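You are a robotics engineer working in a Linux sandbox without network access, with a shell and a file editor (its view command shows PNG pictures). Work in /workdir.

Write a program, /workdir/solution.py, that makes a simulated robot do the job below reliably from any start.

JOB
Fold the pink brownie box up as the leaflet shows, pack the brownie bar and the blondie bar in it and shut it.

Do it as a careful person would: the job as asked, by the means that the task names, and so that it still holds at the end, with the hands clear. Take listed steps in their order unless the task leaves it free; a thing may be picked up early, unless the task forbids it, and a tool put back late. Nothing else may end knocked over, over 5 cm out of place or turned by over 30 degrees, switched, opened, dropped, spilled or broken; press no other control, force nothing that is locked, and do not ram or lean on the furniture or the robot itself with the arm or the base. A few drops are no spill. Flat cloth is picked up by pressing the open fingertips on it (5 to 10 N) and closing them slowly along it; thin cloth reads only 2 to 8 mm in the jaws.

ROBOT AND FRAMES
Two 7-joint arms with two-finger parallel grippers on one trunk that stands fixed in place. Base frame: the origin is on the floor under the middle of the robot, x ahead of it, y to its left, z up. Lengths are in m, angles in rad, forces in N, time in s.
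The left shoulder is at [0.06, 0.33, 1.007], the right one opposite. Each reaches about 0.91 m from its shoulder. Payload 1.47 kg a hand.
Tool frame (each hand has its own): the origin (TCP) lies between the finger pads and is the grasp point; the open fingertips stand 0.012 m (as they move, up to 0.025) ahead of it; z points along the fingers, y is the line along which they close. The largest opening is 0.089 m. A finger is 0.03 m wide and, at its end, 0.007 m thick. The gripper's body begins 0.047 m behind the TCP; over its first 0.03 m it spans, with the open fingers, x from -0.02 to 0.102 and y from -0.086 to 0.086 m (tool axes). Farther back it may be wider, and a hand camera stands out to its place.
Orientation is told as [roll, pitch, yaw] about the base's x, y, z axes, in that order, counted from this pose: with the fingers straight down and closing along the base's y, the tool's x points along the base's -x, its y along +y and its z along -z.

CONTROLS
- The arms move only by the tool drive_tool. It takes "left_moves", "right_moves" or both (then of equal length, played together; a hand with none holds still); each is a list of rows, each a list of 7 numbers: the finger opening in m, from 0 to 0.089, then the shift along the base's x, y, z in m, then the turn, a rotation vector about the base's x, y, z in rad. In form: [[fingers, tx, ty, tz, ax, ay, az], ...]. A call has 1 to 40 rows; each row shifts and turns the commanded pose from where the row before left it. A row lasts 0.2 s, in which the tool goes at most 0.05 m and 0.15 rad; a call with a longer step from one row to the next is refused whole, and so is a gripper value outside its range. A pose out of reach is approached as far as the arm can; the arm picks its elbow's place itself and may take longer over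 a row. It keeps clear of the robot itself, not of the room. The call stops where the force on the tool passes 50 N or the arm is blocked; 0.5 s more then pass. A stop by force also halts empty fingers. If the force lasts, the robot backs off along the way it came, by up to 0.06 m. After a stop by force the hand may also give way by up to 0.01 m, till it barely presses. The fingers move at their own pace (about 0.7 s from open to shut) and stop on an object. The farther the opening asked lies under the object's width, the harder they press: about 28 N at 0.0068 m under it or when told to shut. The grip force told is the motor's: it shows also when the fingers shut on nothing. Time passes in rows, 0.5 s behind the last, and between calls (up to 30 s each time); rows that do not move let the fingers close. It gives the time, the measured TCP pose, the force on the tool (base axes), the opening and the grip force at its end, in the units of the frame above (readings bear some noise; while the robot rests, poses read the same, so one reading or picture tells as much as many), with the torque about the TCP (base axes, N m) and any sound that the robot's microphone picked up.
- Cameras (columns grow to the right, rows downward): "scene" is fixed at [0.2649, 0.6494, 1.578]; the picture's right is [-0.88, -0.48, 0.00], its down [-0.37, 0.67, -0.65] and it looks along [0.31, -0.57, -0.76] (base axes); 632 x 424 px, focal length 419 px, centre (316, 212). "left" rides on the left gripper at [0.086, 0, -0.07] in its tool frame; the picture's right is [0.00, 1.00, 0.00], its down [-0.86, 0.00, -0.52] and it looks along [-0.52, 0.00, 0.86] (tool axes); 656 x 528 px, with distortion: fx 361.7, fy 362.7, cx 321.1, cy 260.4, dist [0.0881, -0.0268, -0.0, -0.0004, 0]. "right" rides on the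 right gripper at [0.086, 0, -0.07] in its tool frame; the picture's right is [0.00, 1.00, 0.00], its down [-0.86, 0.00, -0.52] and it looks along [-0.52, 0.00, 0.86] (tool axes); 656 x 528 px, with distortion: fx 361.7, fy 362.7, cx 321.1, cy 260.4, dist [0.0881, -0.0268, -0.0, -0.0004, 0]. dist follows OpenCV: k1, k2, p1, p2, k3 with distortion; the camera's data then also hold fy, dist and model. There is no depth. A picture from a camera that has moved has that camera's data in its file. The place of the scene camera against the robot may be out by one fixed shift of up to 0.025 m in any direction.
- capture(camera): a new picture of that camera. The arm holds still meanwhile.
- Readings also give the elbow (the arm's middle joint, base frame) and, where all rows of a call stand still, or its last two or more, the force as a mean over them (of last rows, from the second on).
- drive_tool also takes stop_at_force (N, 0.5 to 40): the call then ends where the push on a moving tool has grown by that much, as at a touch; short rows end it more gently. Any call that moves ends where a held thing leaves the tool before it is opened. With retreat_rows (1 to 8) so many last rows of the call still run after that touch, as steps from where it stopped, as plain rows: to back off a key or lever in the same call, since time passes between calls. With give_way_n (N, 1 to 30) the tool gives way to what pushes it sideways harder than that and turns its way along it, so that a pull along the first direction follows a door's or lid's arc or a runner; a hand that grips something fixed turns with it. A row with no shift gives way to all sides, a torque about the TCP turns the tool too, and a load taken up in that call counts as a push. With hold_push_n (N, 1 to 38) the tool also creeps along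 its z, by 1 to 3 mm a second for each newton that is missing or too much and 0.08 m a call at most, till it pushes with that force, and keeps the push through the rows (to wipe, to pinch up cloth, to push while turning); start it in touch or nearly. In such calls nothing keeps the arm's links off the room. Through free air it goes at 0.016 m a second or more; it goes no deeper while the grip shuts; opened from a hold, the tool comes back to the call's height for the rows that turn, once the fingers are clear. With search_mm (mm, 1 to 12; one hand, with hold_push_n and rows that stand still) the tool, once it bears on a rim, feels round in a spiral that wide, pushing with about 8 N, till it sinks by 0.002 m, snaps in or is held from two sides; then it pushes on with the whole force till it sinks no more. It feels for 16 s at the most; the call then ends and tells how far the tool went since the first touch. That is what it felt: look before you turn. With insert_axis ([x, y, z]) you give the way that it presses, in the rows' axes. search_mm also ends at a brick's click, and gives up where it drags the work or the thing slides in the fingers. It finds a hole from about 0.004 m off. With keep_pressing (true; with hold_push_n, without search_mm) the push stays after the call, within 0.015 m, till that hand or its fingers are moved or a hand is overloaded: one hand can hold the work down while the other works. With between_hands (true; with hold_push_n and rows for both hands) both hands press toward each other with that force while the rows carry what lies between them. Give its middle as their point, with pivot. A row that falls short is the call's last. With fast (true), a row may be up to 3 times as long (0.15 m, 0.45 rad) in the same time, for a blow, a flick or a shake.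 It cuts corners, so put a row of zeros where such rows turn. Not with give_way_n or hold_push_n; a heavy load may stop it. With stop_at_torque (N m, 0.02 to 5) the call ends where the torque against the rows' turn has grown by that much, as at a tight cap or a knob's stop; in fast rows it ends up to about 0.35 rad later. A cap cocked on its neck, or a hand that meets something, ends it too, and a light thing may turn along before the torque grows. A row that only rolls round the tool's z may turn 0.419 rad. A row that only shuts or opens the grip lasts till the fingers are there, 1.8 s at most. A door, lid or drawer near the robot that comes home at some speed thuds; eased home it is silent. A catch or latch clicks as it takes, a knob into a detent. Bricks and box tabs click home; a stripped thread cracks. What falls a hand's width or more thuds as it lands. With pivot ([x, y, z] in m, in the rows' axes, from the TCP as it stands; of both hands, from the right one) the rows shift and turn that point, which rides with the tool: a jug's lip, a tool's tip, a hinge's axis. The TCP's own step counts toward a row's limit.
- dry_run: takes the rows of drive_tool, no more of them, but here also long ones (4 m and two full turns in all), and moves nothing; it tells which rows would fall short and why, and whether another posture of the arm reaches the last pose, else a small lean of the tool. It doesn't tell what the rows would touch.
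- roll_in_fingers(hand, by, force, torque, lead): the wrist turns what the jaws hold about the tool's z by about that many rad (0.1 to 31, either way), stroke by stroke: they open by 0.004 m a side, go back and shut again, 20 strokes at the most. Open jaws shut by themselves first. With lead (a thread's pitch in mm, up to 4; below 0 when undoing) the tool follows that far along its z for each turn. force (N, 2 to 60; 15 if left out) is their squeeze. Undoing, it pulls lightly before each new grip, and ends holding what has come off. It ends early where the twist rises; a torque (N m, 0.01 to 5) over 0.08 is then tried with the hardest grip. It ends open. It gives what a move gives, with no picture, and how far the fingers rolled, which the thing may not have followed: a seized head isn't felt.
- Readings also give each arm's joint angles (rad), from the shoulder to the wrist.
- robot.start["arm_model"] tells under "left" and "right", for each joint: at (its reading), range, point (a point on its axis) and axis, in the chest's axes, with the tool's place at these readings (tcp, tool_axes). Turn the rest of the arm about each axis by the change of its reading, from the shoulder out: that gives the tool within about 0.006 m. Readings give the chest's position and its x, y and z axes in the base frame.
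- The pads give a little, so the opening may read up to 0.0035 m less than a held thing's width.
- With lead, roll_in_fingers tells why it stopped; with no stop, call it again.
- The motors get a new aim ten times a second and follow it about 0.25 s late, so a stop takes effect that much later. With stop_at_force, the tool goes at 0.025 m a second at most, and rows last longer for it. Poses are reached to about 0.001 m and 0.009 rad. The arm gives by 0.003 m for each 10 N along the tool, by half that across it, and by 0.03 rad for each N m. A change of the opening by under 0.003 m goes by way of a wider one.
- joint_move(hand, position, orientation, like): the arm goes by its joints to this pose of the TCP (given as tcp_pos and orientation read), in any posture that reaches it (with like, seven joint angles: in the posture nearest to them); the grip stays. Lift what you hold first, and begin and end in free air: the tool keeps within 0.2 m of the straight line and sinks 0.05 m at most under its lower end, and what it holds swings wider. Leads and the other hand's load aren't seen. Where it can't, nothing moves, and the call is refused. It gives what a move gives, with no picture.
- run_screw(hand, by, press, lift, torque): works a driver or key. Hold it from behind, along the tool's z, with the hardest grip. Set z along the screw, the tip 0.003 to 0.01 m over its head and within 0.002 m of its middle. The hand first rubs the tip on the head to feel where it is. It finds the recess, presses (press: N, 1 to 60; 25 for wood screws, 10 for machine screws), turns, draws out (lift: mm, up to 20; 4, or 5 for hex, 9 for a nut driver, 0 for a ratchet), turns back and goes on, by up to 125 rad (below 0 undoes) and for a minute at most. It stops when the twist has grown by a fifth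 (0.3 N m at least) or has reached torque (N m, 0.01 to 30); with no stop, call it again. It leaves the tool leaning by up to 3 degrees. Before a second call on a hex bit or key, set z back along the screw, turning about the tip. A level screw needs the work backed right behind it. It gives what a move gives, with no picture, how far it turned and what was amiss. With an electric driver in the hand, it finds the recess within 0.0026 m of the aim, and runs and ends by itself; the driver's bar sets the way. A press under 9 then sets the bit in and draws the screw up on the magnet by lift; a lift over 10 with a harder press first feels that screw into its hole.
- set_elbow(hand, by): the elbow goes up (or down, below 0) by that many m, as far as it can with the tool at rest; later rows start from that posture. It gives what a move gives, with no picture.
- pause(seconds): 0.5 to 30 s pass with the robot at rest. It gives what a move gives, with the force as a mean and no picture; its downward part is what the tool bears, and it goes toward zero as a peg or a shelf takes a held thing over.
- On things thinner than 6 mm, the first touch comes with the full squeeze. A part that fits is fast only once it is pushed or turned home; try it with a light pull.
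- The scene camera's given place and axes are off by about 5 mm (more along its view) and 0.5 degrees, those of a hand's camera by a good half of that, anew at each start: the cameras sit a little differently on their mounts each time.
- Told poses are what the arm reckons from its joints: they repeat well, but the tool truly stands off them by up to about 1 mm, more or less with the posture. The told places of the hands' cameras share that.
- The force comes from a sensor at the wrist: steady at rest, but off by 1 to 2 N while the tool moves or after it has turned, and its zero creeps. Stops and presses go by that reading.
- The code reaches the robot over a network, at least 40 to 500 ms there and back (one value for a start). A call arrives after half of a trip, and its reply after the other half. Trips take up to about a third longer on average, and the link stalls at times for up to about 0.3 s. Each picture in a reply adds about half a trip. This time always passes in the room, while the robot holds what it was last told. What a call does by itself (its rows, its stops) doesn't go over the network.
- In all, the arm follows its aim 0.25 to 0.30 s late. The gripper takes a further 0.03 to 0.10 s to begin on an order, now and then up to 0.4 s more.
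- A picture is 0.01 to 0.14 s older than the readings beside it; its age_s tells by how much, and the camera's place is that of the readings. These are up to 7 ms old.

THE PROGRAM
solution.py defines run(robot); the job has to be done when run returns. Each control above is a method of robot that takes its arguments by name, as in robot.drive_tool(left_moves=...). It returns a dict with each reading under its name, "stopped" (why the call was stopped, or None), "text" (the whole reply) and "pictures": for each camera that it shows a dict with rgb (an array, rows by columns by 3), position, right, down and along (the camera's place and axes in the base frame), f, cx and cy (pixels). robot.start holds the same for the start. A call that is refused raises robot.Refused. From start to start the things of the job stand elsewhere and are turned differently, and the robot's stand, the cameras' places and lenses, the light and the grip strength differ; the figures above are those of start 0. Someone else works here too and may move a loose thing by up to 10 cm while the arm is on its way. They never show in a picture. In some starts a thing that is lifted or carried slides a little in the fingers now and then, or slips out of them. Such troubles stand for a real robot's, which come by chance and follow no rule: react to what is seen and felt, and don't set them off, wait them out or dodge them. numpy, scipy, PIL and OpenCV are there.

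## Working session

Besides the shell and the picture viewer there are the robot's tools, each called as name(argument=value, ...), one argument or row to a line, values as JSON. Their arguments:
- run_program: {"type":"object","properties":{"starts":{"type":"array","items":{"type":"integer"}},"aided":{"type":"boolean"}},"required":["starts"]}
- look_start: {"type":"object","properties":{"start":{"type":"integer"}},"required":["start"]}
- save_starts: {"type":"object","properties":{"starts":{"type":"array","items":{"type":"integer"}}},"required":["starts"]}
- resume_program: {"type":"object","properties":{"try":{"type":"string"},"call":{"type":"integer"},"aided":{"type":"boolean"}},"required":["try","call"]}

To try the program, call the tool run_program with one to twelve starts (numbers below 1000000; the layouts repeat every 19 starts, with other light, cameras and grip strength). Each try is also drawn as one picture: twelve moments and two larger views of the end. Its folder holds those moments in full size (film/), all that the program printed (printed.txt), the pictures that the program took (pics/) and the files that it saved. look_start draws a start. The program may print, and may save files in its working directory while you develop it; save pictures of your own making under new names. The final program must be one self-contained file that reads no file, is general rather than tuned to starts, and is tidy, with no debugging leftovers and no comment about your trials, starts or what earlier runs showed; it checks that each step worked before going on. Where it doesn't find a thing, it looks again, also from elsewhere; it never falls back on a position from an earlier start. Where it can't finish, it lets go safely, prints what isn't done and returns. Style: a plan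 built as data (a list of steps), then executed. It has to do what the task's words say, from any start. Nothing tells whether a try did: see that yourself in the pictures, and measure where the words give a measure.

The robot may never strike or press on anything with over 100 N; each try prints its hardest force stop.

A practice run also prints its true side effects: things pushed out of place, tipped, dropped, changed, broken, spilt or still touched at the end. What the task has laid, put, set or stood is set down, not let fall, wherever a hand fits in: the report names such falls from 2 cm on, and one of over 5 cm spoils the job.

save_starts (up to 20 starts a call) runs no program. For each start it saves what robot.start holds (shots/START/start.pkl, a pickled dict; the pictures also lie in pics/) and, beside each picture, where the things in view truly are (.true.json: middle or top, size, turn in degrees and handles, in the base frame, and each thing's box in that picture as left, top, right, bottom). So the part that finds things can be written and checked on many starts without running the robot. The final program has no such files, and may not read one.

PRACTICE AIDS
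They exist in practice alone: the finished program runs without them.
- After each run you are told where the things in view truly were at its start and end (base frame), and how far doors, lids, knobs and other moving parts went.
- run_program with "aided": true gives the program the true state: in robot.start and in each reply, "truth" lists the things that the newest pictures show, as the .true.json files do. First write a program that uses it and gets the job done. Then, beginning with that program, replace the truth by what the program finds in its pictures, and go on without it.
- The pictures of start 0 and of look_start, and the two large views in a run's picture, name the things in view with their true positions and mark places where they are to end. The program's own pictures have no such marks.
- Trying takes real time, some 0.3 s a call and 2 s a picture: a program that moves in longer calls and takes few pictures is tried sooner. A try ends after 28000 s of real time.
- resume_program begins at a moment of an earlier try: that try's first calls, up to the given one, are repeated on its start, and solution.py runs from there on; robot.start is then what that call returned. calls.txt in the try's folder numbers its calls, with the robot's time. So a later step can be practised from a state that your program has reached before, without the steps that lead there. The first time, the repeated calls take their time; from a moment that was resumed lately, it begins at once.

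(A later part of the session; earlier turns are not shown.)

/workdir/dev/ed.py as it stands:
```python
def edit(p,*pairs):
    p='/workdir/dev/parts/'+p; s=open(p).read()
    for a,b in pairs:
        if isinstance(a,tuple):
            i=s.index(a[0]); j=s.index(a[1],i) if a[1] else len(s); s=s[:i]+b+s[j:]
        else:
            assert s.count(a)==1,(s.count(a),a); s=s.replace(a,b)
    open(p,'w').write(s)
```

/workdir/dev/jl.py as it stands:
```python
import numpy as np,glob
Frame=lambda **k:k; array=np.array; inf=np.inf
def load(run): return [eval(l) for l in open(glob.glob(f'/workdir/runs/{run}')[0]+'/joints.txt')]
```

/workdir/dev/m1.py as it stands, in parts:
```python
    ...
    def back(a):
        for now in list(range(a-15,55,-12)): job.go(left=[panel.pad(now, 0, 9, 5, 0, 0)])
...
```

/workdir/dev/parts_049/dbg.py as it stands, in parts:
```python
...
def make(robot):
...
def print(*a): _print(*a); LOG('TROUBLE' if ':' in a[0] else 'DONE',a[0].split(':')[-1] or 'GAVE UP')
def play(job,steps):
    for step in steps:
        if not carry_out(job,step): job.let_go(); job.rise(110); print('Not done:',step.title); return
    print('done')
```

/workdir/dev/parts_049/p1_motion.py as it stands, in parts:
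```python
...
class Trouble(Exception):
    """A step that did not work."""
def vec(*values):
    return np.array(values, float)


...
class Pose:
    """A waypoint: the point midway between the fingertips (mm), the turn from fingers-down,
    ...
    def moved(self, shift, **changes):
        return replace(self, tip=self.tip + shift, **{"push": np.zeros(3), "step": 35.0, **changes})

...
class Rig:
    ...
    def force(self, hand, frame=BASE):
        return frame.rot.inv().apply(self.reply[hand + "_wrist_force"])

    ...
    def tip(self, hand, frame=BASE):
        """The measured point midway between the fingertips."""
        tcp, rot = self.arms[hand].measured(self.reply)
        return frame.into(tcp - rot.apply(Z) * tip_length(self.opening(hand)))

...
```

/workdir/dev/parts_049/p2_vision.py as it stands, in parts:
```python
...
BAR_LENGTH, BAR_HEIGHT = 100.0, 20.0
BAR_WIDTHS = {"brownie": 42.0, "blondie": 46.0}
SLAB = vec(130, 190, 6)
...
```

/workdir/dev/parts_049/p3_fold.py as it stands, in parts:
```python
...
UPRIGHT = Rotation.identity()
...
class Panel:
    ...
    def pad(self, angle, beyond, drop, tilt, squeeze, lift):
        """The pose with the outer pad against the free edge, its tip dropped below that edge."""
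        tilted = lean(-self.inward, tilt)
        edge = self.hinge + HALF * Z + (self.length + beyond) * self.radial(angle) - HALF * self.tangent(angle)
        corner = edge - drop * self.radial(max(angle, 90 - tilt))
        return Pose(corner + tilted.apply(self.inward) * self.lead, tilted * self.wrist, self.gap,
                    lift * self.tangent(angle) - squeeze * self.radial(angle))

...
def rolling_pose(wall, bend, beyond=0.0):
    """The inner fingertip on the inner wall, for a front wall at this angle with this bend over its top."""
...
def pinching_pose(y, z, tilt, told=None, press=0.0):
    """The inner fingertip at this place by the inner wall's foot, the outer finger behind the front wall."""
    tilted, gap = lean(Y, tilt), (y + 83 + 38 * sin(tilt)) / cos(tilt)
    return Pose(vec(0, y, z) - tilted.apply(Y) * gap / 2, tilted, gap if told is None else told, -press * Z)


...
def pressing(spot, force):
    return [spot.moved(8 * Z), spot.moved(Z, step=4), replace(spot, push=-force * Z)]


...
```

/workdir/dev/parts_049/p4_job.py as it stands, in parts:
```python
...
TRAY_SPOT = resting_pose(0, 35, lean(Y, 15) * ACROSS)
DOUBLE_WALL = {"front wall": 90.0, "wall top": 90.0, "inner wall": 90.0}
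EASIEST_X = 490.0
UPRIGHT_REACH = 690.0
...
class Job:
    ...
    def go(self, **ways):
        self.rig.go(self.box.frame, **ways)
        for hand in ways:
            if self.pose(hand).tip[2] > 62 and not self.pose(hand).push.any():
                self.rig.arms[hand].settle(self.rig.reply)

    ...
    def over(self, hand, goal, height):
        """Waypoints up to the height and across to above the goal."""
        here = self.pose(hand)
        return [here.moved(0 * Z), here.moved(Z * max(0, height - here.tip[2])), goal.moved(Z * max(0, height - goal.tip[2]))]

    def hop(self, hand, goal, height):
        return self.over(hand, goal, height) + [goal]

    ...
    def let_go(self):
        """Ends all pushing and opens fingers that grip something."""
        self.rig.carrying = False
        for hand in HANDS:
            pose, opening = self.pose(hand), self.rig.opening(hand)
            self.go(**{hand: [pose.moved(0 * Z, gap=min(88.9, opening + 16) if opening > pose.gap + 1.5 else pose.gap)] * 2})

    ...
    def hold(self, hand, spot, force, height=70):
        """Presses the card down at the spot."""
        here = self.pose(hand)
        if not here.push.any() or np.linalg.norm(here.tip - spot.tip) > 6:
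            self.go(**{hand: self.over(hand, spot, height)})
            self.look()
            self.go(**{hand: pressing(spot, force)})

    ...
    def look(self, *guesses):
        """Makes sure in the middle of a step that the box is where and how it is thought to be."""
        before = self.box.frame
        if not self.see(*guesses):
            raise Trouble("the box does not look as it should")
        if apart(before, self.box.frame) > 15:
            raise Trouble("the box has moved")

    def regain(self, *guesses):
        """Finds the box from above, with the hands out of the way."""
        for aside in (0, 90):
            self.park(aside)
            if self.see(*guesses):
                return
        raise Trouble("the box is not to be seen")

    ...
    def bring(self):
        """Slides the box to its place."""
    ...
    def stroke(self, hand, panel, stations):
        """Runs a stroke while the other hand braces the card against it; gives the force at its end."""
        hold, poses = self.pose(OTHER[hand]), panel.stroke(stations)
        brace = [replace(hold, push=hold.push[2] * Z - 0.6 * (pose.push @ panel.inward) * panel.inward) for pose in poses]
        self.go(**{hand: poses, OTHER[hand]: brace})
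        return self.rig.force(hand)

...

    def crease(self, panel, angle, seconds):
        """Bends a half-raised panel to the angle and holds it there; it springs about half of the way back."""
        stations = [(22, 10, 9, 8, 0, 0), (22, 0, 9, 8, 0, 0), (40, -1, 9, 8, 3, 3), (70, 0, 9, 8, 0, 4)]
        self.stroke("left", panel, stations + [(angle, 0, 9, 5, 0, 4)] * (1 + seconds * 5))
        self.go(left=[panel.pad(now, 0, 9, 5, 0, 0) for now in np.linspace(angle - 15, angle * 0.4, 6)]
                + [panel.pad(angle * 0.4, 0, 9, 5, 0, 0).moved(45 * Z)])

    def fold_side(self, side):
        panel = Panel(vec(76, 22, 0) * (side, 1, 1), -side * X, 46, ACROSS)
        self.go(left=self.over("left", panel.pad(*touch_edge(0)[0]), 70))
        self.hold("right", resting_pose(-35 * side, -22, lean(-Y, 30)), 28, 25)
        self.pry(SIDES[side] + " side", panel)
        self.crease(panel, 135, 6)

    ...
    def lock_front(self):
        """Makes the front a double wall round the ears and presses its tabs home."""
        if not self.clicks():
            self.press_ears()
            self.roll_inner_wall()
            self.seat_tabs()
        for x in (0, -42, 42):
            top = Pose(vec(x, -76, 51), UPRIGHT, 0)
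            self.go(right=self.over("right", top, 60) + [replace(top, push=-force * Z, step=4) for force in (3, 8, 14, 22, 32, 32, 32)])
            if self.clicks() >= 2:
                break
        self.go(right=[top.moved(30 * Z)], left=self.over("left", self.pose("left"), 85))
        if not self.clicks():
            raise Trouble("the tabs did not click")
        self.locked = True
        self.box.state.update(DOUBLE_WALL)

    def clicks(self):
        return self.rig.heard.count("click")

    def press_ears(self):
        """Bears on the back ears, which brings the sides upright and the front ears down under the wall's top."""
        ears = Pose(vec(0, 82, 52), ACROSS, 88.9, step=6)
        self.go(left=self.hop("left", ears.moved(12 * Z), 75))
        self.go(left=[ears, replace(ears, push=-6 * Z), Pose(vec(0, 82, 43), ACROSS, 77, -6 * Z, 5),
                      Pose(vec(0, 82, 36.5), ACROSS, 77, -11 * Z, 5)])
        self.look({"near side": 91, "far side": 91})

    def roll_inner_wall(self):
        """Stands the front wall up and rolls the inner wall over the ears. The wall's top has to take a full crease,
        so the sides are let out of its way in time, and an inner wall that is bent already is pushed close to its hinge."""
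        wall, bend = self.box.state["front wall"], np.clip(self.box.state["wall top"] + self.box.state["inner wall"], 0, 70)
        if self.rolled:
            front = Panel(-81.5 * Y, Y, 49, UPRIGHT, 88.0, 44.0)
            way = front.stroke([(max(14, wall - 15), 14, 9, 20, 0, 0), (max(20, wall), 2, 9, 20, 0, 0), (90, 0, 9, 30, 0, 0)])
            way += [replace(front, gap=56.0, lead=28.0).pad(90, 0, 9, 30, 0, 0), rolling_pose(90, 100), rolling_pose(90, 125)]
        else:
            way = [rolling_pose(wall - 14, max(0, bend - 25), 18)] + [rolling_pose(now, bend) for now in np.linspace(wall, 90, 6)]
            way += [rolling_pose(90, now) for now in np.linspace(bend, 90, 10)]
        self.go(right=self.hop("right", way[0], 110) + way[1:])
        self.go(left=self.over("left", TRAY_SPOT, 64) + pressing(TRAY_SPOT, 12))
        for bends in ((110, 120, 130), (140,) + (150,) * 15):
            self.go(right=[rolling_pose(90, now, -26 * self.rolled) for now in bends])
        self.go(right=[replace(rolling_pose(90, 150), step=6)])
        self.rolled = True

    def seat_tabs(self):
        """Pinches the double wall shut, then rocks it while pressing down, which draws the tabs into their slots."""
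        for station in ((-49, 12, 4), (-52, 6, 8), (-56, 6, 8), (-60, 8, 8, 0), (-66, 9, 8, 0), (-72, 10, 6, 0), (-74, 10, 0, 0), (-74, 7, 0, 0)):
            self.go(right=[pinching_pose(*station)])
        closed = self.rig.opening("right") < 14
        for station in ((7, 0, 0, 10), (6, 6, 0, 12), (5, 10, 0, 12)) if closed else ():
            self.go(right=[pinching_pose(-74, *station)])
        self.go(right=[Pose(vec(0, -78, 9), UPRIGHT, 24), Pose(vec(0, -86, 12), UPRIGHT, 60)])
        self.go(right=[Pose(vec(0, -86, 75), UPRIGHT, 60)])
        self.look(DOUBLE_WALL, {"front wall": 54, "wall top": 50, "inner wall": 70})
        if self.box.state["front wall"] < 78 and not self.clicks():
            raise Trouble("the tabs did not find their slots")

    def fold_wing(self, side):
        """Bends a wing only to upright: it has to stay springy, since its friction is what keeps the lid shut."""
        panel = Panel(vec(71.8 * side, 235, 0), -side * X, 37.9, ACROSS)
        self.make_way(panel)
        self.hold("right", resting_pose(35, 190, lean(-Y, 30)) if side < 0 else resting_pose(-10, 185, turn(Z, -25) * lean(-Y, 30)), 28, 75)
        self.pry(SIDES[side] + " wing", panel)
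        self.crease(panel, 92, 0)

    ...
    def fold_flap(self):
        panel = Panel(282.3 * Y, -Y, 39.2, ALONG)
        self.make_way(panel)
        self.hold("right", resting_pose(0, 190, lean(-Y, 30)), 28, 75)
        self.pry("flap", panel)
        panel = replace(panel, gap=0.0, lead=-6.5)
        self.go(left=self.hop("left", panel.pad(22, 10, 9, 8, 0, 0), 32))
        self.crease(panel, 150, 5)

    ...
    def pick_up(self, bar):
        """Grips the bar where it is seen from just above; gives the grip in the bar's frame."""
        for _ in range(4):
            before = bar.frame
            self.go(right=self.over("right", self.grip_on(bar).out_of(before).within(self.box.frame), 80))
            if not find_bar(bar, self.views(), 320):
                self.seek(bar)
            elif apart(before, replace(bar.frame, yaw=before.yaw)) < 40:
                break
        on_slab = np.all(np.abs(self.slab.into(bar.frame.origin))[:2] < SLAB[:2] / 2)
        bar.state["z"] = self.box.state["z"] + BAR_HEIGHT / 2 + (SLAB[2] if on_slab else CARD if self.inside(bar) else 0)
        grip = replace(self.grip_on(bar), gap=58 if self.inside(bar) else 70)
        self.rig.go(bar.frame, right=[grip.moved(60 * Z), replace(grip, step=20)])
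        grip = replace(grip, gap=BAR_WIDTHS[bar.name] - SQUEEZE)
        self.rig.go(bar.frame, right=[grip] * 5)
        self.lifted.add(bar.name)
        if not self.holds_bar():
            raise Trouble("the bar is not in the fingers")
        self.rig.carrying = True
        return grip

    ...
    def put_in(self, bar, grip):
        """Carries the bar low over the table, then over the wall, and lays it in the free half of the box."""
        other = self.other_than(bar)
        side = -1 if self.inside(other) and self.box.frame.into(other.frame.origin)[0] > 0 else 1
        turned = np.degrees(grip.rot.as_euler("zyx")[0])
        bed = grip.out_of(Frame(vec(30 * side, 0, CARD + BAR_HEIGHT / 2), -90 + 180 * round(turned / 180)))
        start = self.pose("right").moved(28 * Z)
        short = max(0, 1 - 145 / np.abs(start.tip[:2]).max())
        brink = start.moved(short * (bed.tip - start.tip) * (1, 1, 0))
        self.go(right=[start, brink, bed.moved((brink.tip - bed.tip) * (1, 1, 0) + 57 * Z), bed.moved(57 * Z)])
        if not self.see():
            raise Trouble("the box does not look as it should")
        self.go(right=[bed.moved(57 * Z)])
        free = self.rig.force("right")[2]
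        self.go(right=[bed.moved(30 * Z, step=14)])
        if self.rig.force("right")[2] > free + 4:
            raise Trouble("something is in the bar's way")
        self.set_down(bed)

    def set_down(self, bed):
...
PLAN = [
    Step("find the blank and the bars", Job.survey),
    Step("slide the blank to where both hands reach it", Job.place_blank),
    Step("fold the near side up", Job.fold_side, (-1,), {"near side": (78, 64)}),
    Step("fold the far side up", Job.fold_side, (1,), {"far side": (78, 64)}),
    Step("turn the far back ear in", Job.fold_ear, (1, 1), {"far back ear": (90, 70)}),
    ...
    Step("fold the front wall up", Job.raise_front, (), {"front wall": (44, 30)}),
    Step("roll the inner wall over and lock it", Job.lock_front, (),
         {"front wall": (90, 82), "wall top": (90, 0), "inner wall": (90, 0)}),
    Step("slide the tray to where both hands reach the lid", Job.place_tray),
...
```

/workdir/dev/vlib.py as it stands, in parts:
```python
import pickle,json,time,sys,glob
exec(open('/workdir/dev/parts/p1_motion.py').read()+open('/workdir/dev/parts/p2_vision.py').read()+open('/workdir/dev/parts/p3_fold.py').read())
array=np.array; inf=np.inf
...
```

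resume_program(
  try="049_start17",
  call=225,
  aided=true,
)

```text
start 17: the program ran to its end; ended at 518 s after 35 calls; force stops 0; side effects: bake box lid is still touched; bake box flap is still touched; picture: runs/050_start17/film.png
truly, at the start (base frame, m): pink brownie box middle [0.543, 0.204, 0.785], turned -24.0 degrees; brownie bar middle [0.728, -0.108, 0.8], turned 84.0 degrees; pink brownie box inside top [0.543, 0.206, 0.787], turned -24.0 degrees; blondie bar middle [0.638, -0.099, 0.8], turned 84.0 degrees; pink brownie box left side middle [0.451, 0.245, 0.785], turned to -0.0 degrees (shut 90.0, open 0.0); pink brownie box left front ear middle [0.408, 0.146, 0.785], turned to -0.0 degrees (shut 90.0, open 0.0); pink brownie box left back ear middle [0.493, 0.341, 0.785], turned to 0.0 degrees (shut 90.0, open 0.0); pink brownie box front wall middle [0.5, 0.107, 0.785], turned to -0.0 degrees (shut 90.0, open 0.0); pink brownie box wall top middle [0.489, 0.082, 0.785], turned to -0.0 degrees (shut 90.0, open 0.0); pink brownie box inner wall middle [0.478, 0.058, 0.785], turned to 0.0 degrees (shut 90.0, open 0.0); pink brownie box back wall middle [0.585, 0.301, 0.785], turned to -0.0 degrees (shut 90.0, open 0.0); pink brownie box left lid wing middle [0.544, 0.432, 0.785], turned to 0.0 degrees (shut 90.0, open 0.0); pink brownie box right side middle [0.635, 0.164, 0.785], turned to -0.0 degrees (shut 90.0, open 0.0); pink brownie box right front ear middle [0.592, 0.066, 0.785], turned to -0.0 degrees (shut 90.0, open 0.0); pink brownie box lid middle [0.626, 0.393, 0.785], turned to 0.0 degrees (shut 90.0, open 0.0); pink brownie box right back ear middle [0.677, 0.26, 0.785], turned to 0.0 degrees (shut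 90.0, open 0.0)
truly, at the end (base frame, m): pink brownie box middle [0.49, 0.101, 0.785], turned -2.0 degrees; brownie bar middle [0.728, -0.108, 0.8], turned 84.0 degrees; pink brownie box inside top [0.49, 0.103, 0.787], turned -2.0 degrees; blondie bar middle [0.638, -0.099, 0.8], turned 84.0 degrees; pink brownie box lid middle [0.497, 0.307, 0.785], turned to 0.1 degrees (shut 90.0, open 0.0); pink brownie box lid flap middle [0.5, 0.391, 0.803], turned to 67.6 degrees (shut 90.0, open 0.0); pink brownie box back wall middle [0.493, 0.207, 0.785], turned to -0.1 degrees (shut 90.0, open 0.0); pink brownie box right lid wing middle [0.582, 0.307, 0.798], turned to 44.8 degrees (shut 90.0, open 0.0); pink brownie box left lid wing middle [0.412, 0.313, 0.798], turned to 44.5 degrees (shut 90.0, open 0.0); pink brownie box right back ear middle [0.542, 0.176, 0.809], turned to 93.5 degrees (shut 90.0, open 0.0); pink brownie box left back ear middle [0.443, 0.18, 0.809], turned to 90.7 degrees (shut 90.0, open 0.0); pink brownie box right side middle [0.566, 0.098, 0.809], turned to 89.2 degrees (shut 90.0, open 0.0); pink brownie box left side middle [0.413, 0.104, 0.809], turned to 89.2 degrees (shut 90.0, open 0.0); pink brownie box inner wall middle [0.487, 0.026, 0.809], turned to 88.9 degrees (shut 90.0, open 0.0); pink brownie box wall top middle [0.487, 0.022, 0.833], turned to 90.3 degrees (shut 90.0, open 0.0); pink brownie box front wall middle [0.487, 0.019, 0.809], turned to 89.4 degrees (shut 90.0, open 0.0)
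truly, parts that move: pink brownie box left side turns from 90 (shut) to 0 (open) degrees: -0 at the start, -0 to 134.2 on the way, 89.2 at the end; pink brownie box left front ear turns from 90 (shut) to 0 (open) degrees: -0 at the start, -0.3 to 159 on the way, 89.6 at the end; pink brownie box left back ear turns from 90 (shut) to 0 (open) degrees: 0 at the start, -0.2 to 158.5 on the way, 90.7 at the end; pink brownie box front wall turns from 90 (shut) to 0 (open) degrees: -0 at the start, -0.1 to 90.6 on the way, 89.4 at the end; pink brownie box wall top turns from 90 (shut) to 0 (open) degrees: -0 at the start, -0 to 98.4 on the way, 90.3 at the end; pink brownie box inner wall turns from 90 (shut) to 0 (open) degrees: 0 at the start, 0 to 108.6 on the way, 88.9 at the end; pink brownie box back wall turns from 90 (shut) to 0 (open) degrees: -0 at the start, -0.1 to 0.5 on the way, -0.1 at the end; pink brownie box left lid wing turns from 90 (shut) to 0 (open) degrees: 0 at the start, 0 to 90.4 on the way, 44.5 at the end
```

```bash
cd /workdir; sed 's/^[0-9]* #[0-9]* [a-z]* //; s/ r[F[].*\]//; s/g0//; s/l\[[^ ]* /[/' runs/050*/log.txt | tr '\n' '|'
```

```text
[268.6 23.4] F[5 4 -7] LS=89 RS=89 LBE=91 RBE=94 FW=89 WT=90 IW=89 LW=45 RW=45 FL=132|[272.9 27.1] F[6 2 -5] FL=121|[279.1 29.8] F[7 2 -5] FL=111|[284.7 31.3] F[6 2 -4] FL=104|[291 31.9] F[6 2 -4] FL=94|[299.7 31.5] F[5 3 -1] FL=82|[308.3 29] F[3 5 0] FL=69|[261.8 14.9] F[6 4 -6] FL=152|[261.7 15] F[5 4 -6]|152.4|[261.7 15.1] F[5 4 -6]|152.4|[261.7 15.1] F[5 4 -6]|152.4|[261.7 15.1] F[5 4 -6]|152.4|[261.6 15.1] F[5 4 -6]|152.4|[261.6 15.1] F[5 4 -6]|152.4|[268.6 22.4] F[7 3 -6] FL=132|[273.4 26.5] F[6 3 -6] FL=122|[278.9 29.5] F[6 2 -6] FL=113|[284.9 31.2] F[5 2 -4] FL=104|[291.6 32.1] F[6 2 -4] FL=94|[299.7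 31.4] F[4 3 -1] FL=83|[308.5 29.3] F[4 4 -1] FL=70|[260.3 12.9] F[6 4 -6] FL=157|[260.4 12.9] F[7 2 -5]|157.0|[260.4 12.9] F[7 2 -5]|157.0|[260.4 12.9] F[7 3 -5]|157.0|[260.4 12.9] F[7 3 -5]|157.0|[260.4 12.9] F[6 3 -5]|157.0|[260.4 12.9] F[6 3 -5]|157.0|[268.1 23.5] F[6 4 -7] FL=132|[272.5 26.9] F[5 3 -6] FL=122|[278.8 30.1] F[6 3 -6] FL=111|[285.9 31.7] F[6 2 -4] FL=101|[292.1 32] F[6 2 -4] FL=92|[300 31.5] F[6 3 -2] FL=80|[308.6 29.1] F[5 4 -2] FL=68|
```

```bash
cd /workdir/dev; cat > e1.py <<'E'
from ed import edit
edit('p4_job.py',
('''    def crease(self, panel, angle, seconds):
        """Bends a half-raised panel to the angle and holds it there; it springs about half of the way back."""''',
'''    def crease(self, panel, angle, seconds, release):
        """Bends a half-raised panel to the angle, holds it there and eases it back; it keeps about half of the bend."""'''),
("np.linspace(angle - 15, angle * 0.4, 6)]\n                + [panel.pad(angle * 0.4, 0, 9, 5, 0, 0)","np.linspace(angle - 15, release, 6)]\n                + [panel.pad(release, 0, 9, 5, 0, 0)"),
("self.crease(panel, 135, 6)","self.crease(panel, 135, 6, 54)"),
("self.crease(panel, 92, 0)","self.crease(panel, 92, 0, 37)"),
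("self.crease(panel, 150, 5)","self.crease(panel, 152, 5, 84)"),
('''Job.lock_front, (),
         {"front wall": (90, 82), "wall top": (90, 0), "inner wall": (90, 0)}),''','''Job.lock_front, (), {"front wall": (90, 82)}),'''),
('''        self.look(DOUBLE_WALL, {"front wall": 54, "wall top": 50, "inner wall": 70})
        if self.box.state["front wall"] < 78 and not self.clicks():
''','''        self.box.state.update(DOUBLE_WALL)
        self.look(*[] if self.clicks() else [{"front wall": 90}, {"front wall": 52, "wall top": 50, "inner wall": 66}])
        if self.box.state["front wall"] < 78:
'''),
('''        self.locked = True
        self.box.state.update(DOUBLE_WALL)
''','''        self.locked = True
'''),
('DOUBLE_WALL = {"front wall": 90.0, "wall top": 90.0, "inner wall": 90.0}\n',''),
('self.box.state.update(DOUBLE_WALL)','self.box.state.update({"front wall": 90.0, "wall top": 90.0, "inner wall": 90.0})'),
('''        self.rig.go(bar.frame, right=[grip.moved(60 * Z), replace(grip, step=20)])
''','''        self.rig.go(bar.frame, right=[grip.moved(60 * Z), replace(grip, step=20)])
        if self.rig.tip("right", bar.frame)[2] > grip.tip[2] + 3:
            raise Trouble("the fingers have landed on something")
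'''),
)
E
python3 e1.py; python3 -c "
from jl import *
for r in ['044_start%d'%s for s in (1,2,3,4,5,8,11)]+['049_start%d'%s for s in (6,10,15,18)]:
    L=load(r); print(r,[(round(x['right_tcp_pos'][2]*1e3-x['cmd']['right'][0][2],1),round(x['right_wrist_force'][2]-p['right_wrist_force'][2],1)) for p,x in zip(L,L[1:]) if x['tag']=='pick_up' and x['cmd']['right'][3]==70 and x['cmd']['right'][2][2]<820])
"
```

```text
044_start1 [(0.4, -0.3), (0.3, -0.4), (-0.0, 0.4)]
044_start2 [(0.7, 0.2), (0.8, -0.7)]
044_start3 [(0.2, 0.3), (-0.0, -0.5)]
044_start4 [(0.9, 0.0), (1.3, 0.1)]
044_start5 [(0.3, 0.2), (0.0, 0.3)]
044_start8 [(1.5, 0.0), (1.7, 0.2)]
044_start11 [(0.8, 0.6), (0.3, 0.5)]
049_start6 [(0.1, -0.1), (-0.1, 0.0)]
049_start10 [(0.0, -0.1), (-0.3, 0.1)]
049_start15 [(1.0, 0.4), (1.1, 0.1)]
049_start18 [(6.0, 7.1), (0.1, 1.0), (0.8, 0.1)]
```

```bash
cd /workdir/dev; cat > e1.py <<'E'
from ed import edit
edit('p2_vision.py',('"brownie": 42.0','"brownie": 43.0'))
edit('p4_job.py',
('''        self.rig.go(bar.frame, right=[grip.moved(60 * Z), replace(grip, step=20)])
        if self.rig.tip("right", bar.frame)[2] > grip.tip[2] + 3:
''','''        free = self.rig.force("right")[2]
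        self.rig.go(bar.frame, right=[grip.moved(60 * Z), replace(grip, step=20)])
        if self.rig.force("right")[2] > free + 4:
'''),
(("        self.go(right=[start, brink, bed","        if self.rig.force"),'''        self.go(right=[start, brink])
        self.look()
        free = self.rig.force("right")[2]
        self.go(right=[bed.moved((brink.tip - bed.tip) * (1, 1, 0) + 57 * Z)] * 2 + [bed.moved(57 * Z)] * 2 + [bed.moved(30 * Z, step=14)])
'''),
('''            raise Trouble("something is in the bar's way")
''','''            raise Trouble("something is in the bar's way")
        self.look()
'''),
('''            self.press_ears()
            self.roll_inner_wall()
''','''            self.roll_inner_wall()
'''),
(('    def roll_inner_wall',"    def seat_tabs"),'''    def roll_inner_wall(self):
        """Stands the front wall up and rolls the inner wall over the ears. Halfway the left hand leaves them
        for the floor, since the sides, pressed in, would keep the wall's top from taking its full crease."""
        wall, bend = self.box.state["front wall"], np.clip(self.box.state["wall top"] + self.box.state["inner wall"], 0, 70)
        if self.rolled:
            self.hold("left", TRAY_SPOT, 20)
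            front = Panel(-81.5 * Y, Y, 49, UPRIGHT, 88.0, 44.0)
            way = front.stroke([(max(14, wall - 15), 14, 9, 20, 0, 0), (max(20, wall), 2, 9, 20, 0, 0), (90, 0, 9, 30, 0, 0)])
            way += [replace(front, gap=56.0, lead=28.0).pad(90, 0, 9, 30, 0, 0)]
        else:
            self.press_ears()
            way = [rolling_pose(wall - 14, max(0, bend - 25), 18)] + [rolling_pose(now, bend) for now in np.linspace(wall, 90, 6)]
            way += [rolling_pose(90, now) for now in np.linspace(bend, 90, 10)]
        self.go(right=self.hop("right", way[0], 110) + way[1:])
        if not self.rolled:
            self.go(left=self.over("left", TRAY_SPOT, 64) + pressing(TRAY_SPOT, 12))
        for bends in ((110, 120, 130), (140,) + (150,) * 20):
            self.go(right=[rolling_pose(90, now) for now in bends])
        self.rolled = True

'''))
E
python3 e1.py; grep roll_inner ../runs/049_start6/log.txt | cut -c1-60; cat > m1.py <<'E'
def run(robot):
    job=make(robot); job.rolled=True
    job.go(right=[pinching_pose(*s) for s in ((-49,12,4),(-52, 6, 8), (-56, 6, 8), (-60, 8, 8, 0), (-66, 9, 8, 0)) for _ in range(4)])
    job.go(right=[Pose(vec(0, -78, 9), UPRIGHT, 24), Pose(vec(0, -86, 12), UPRIGHT, 60)])
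    job.go(right=[Pose(vec(0, -86, 75), UPRIGHT, 60)])
    job.box.state.update({"front wall": 90.0, "wall top": 90.0, "inner wall": 90.0})
    job.look({"front wall": 90}, {"front wall": 52, "wall top": 50, "inner wall": 66})
    job.let_go(); job.regain({"front wall": 44},{"front wall": 58}); job.bring()
    play(job,PLAN[9:10])
ATTEMPTS=1
E
```

```text
226 #115 roll_inner_wall r[0.5 -58.6 46.8]g58 F[0 -1 3] lF[-
229 #116 roll_inner_wall l[0.6 35.7 5.9]g0 F[-4 -1 14] LS=87
231 #117 roll_inner_wall r[1.7 -61.7 26]g43 F[0 -3 7] lF[-4 
237 #120 roll_inner_wall r[1.3 -68.2 16.3]g31 F[0 -2 4] lF[-
238 #121 roll_inner_wall r[1.3 -68.2 16.3]g31 F[0 -2 5] lF[-
```

```bash
cd /workdir; ls dev dev/parts; wc -l dev/parts/*.py
```

```text
dev:
a.txt
all.sh
armgap.py
b.txt
base0.py
base1.py
brief.py
cam.py
clear.py
col.py
e1.py
ed.py
fake.py
fitk.py
jl.py
kin.py
layouts.pkl
lk.sh
log.sh
m1.py
main.py
maps.py
mk.py
mont.py
offs.py
ortho.py
parts
parts_041
parts_043
parts_043b
parts_044
parts_049
q.py
reach.py
t1.py
t10.py
t11.py
t2.py
t3.py
t4.py
t5.py
t6.py
t7.py
t8.py
t9.py
vlib.py

dev/parts:
dbg.py
p1_motion.py
p2_vision.py
p3_fold.py
p4_job.py
   94 dev/parts/dbg.py
  243 dev/parts/p1_motion.py
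  365 dev/parts/p2_vision.py
  102 dev/parts/p3_fold.py
  588 dev/parts/p4_job.py
 1392 total
```

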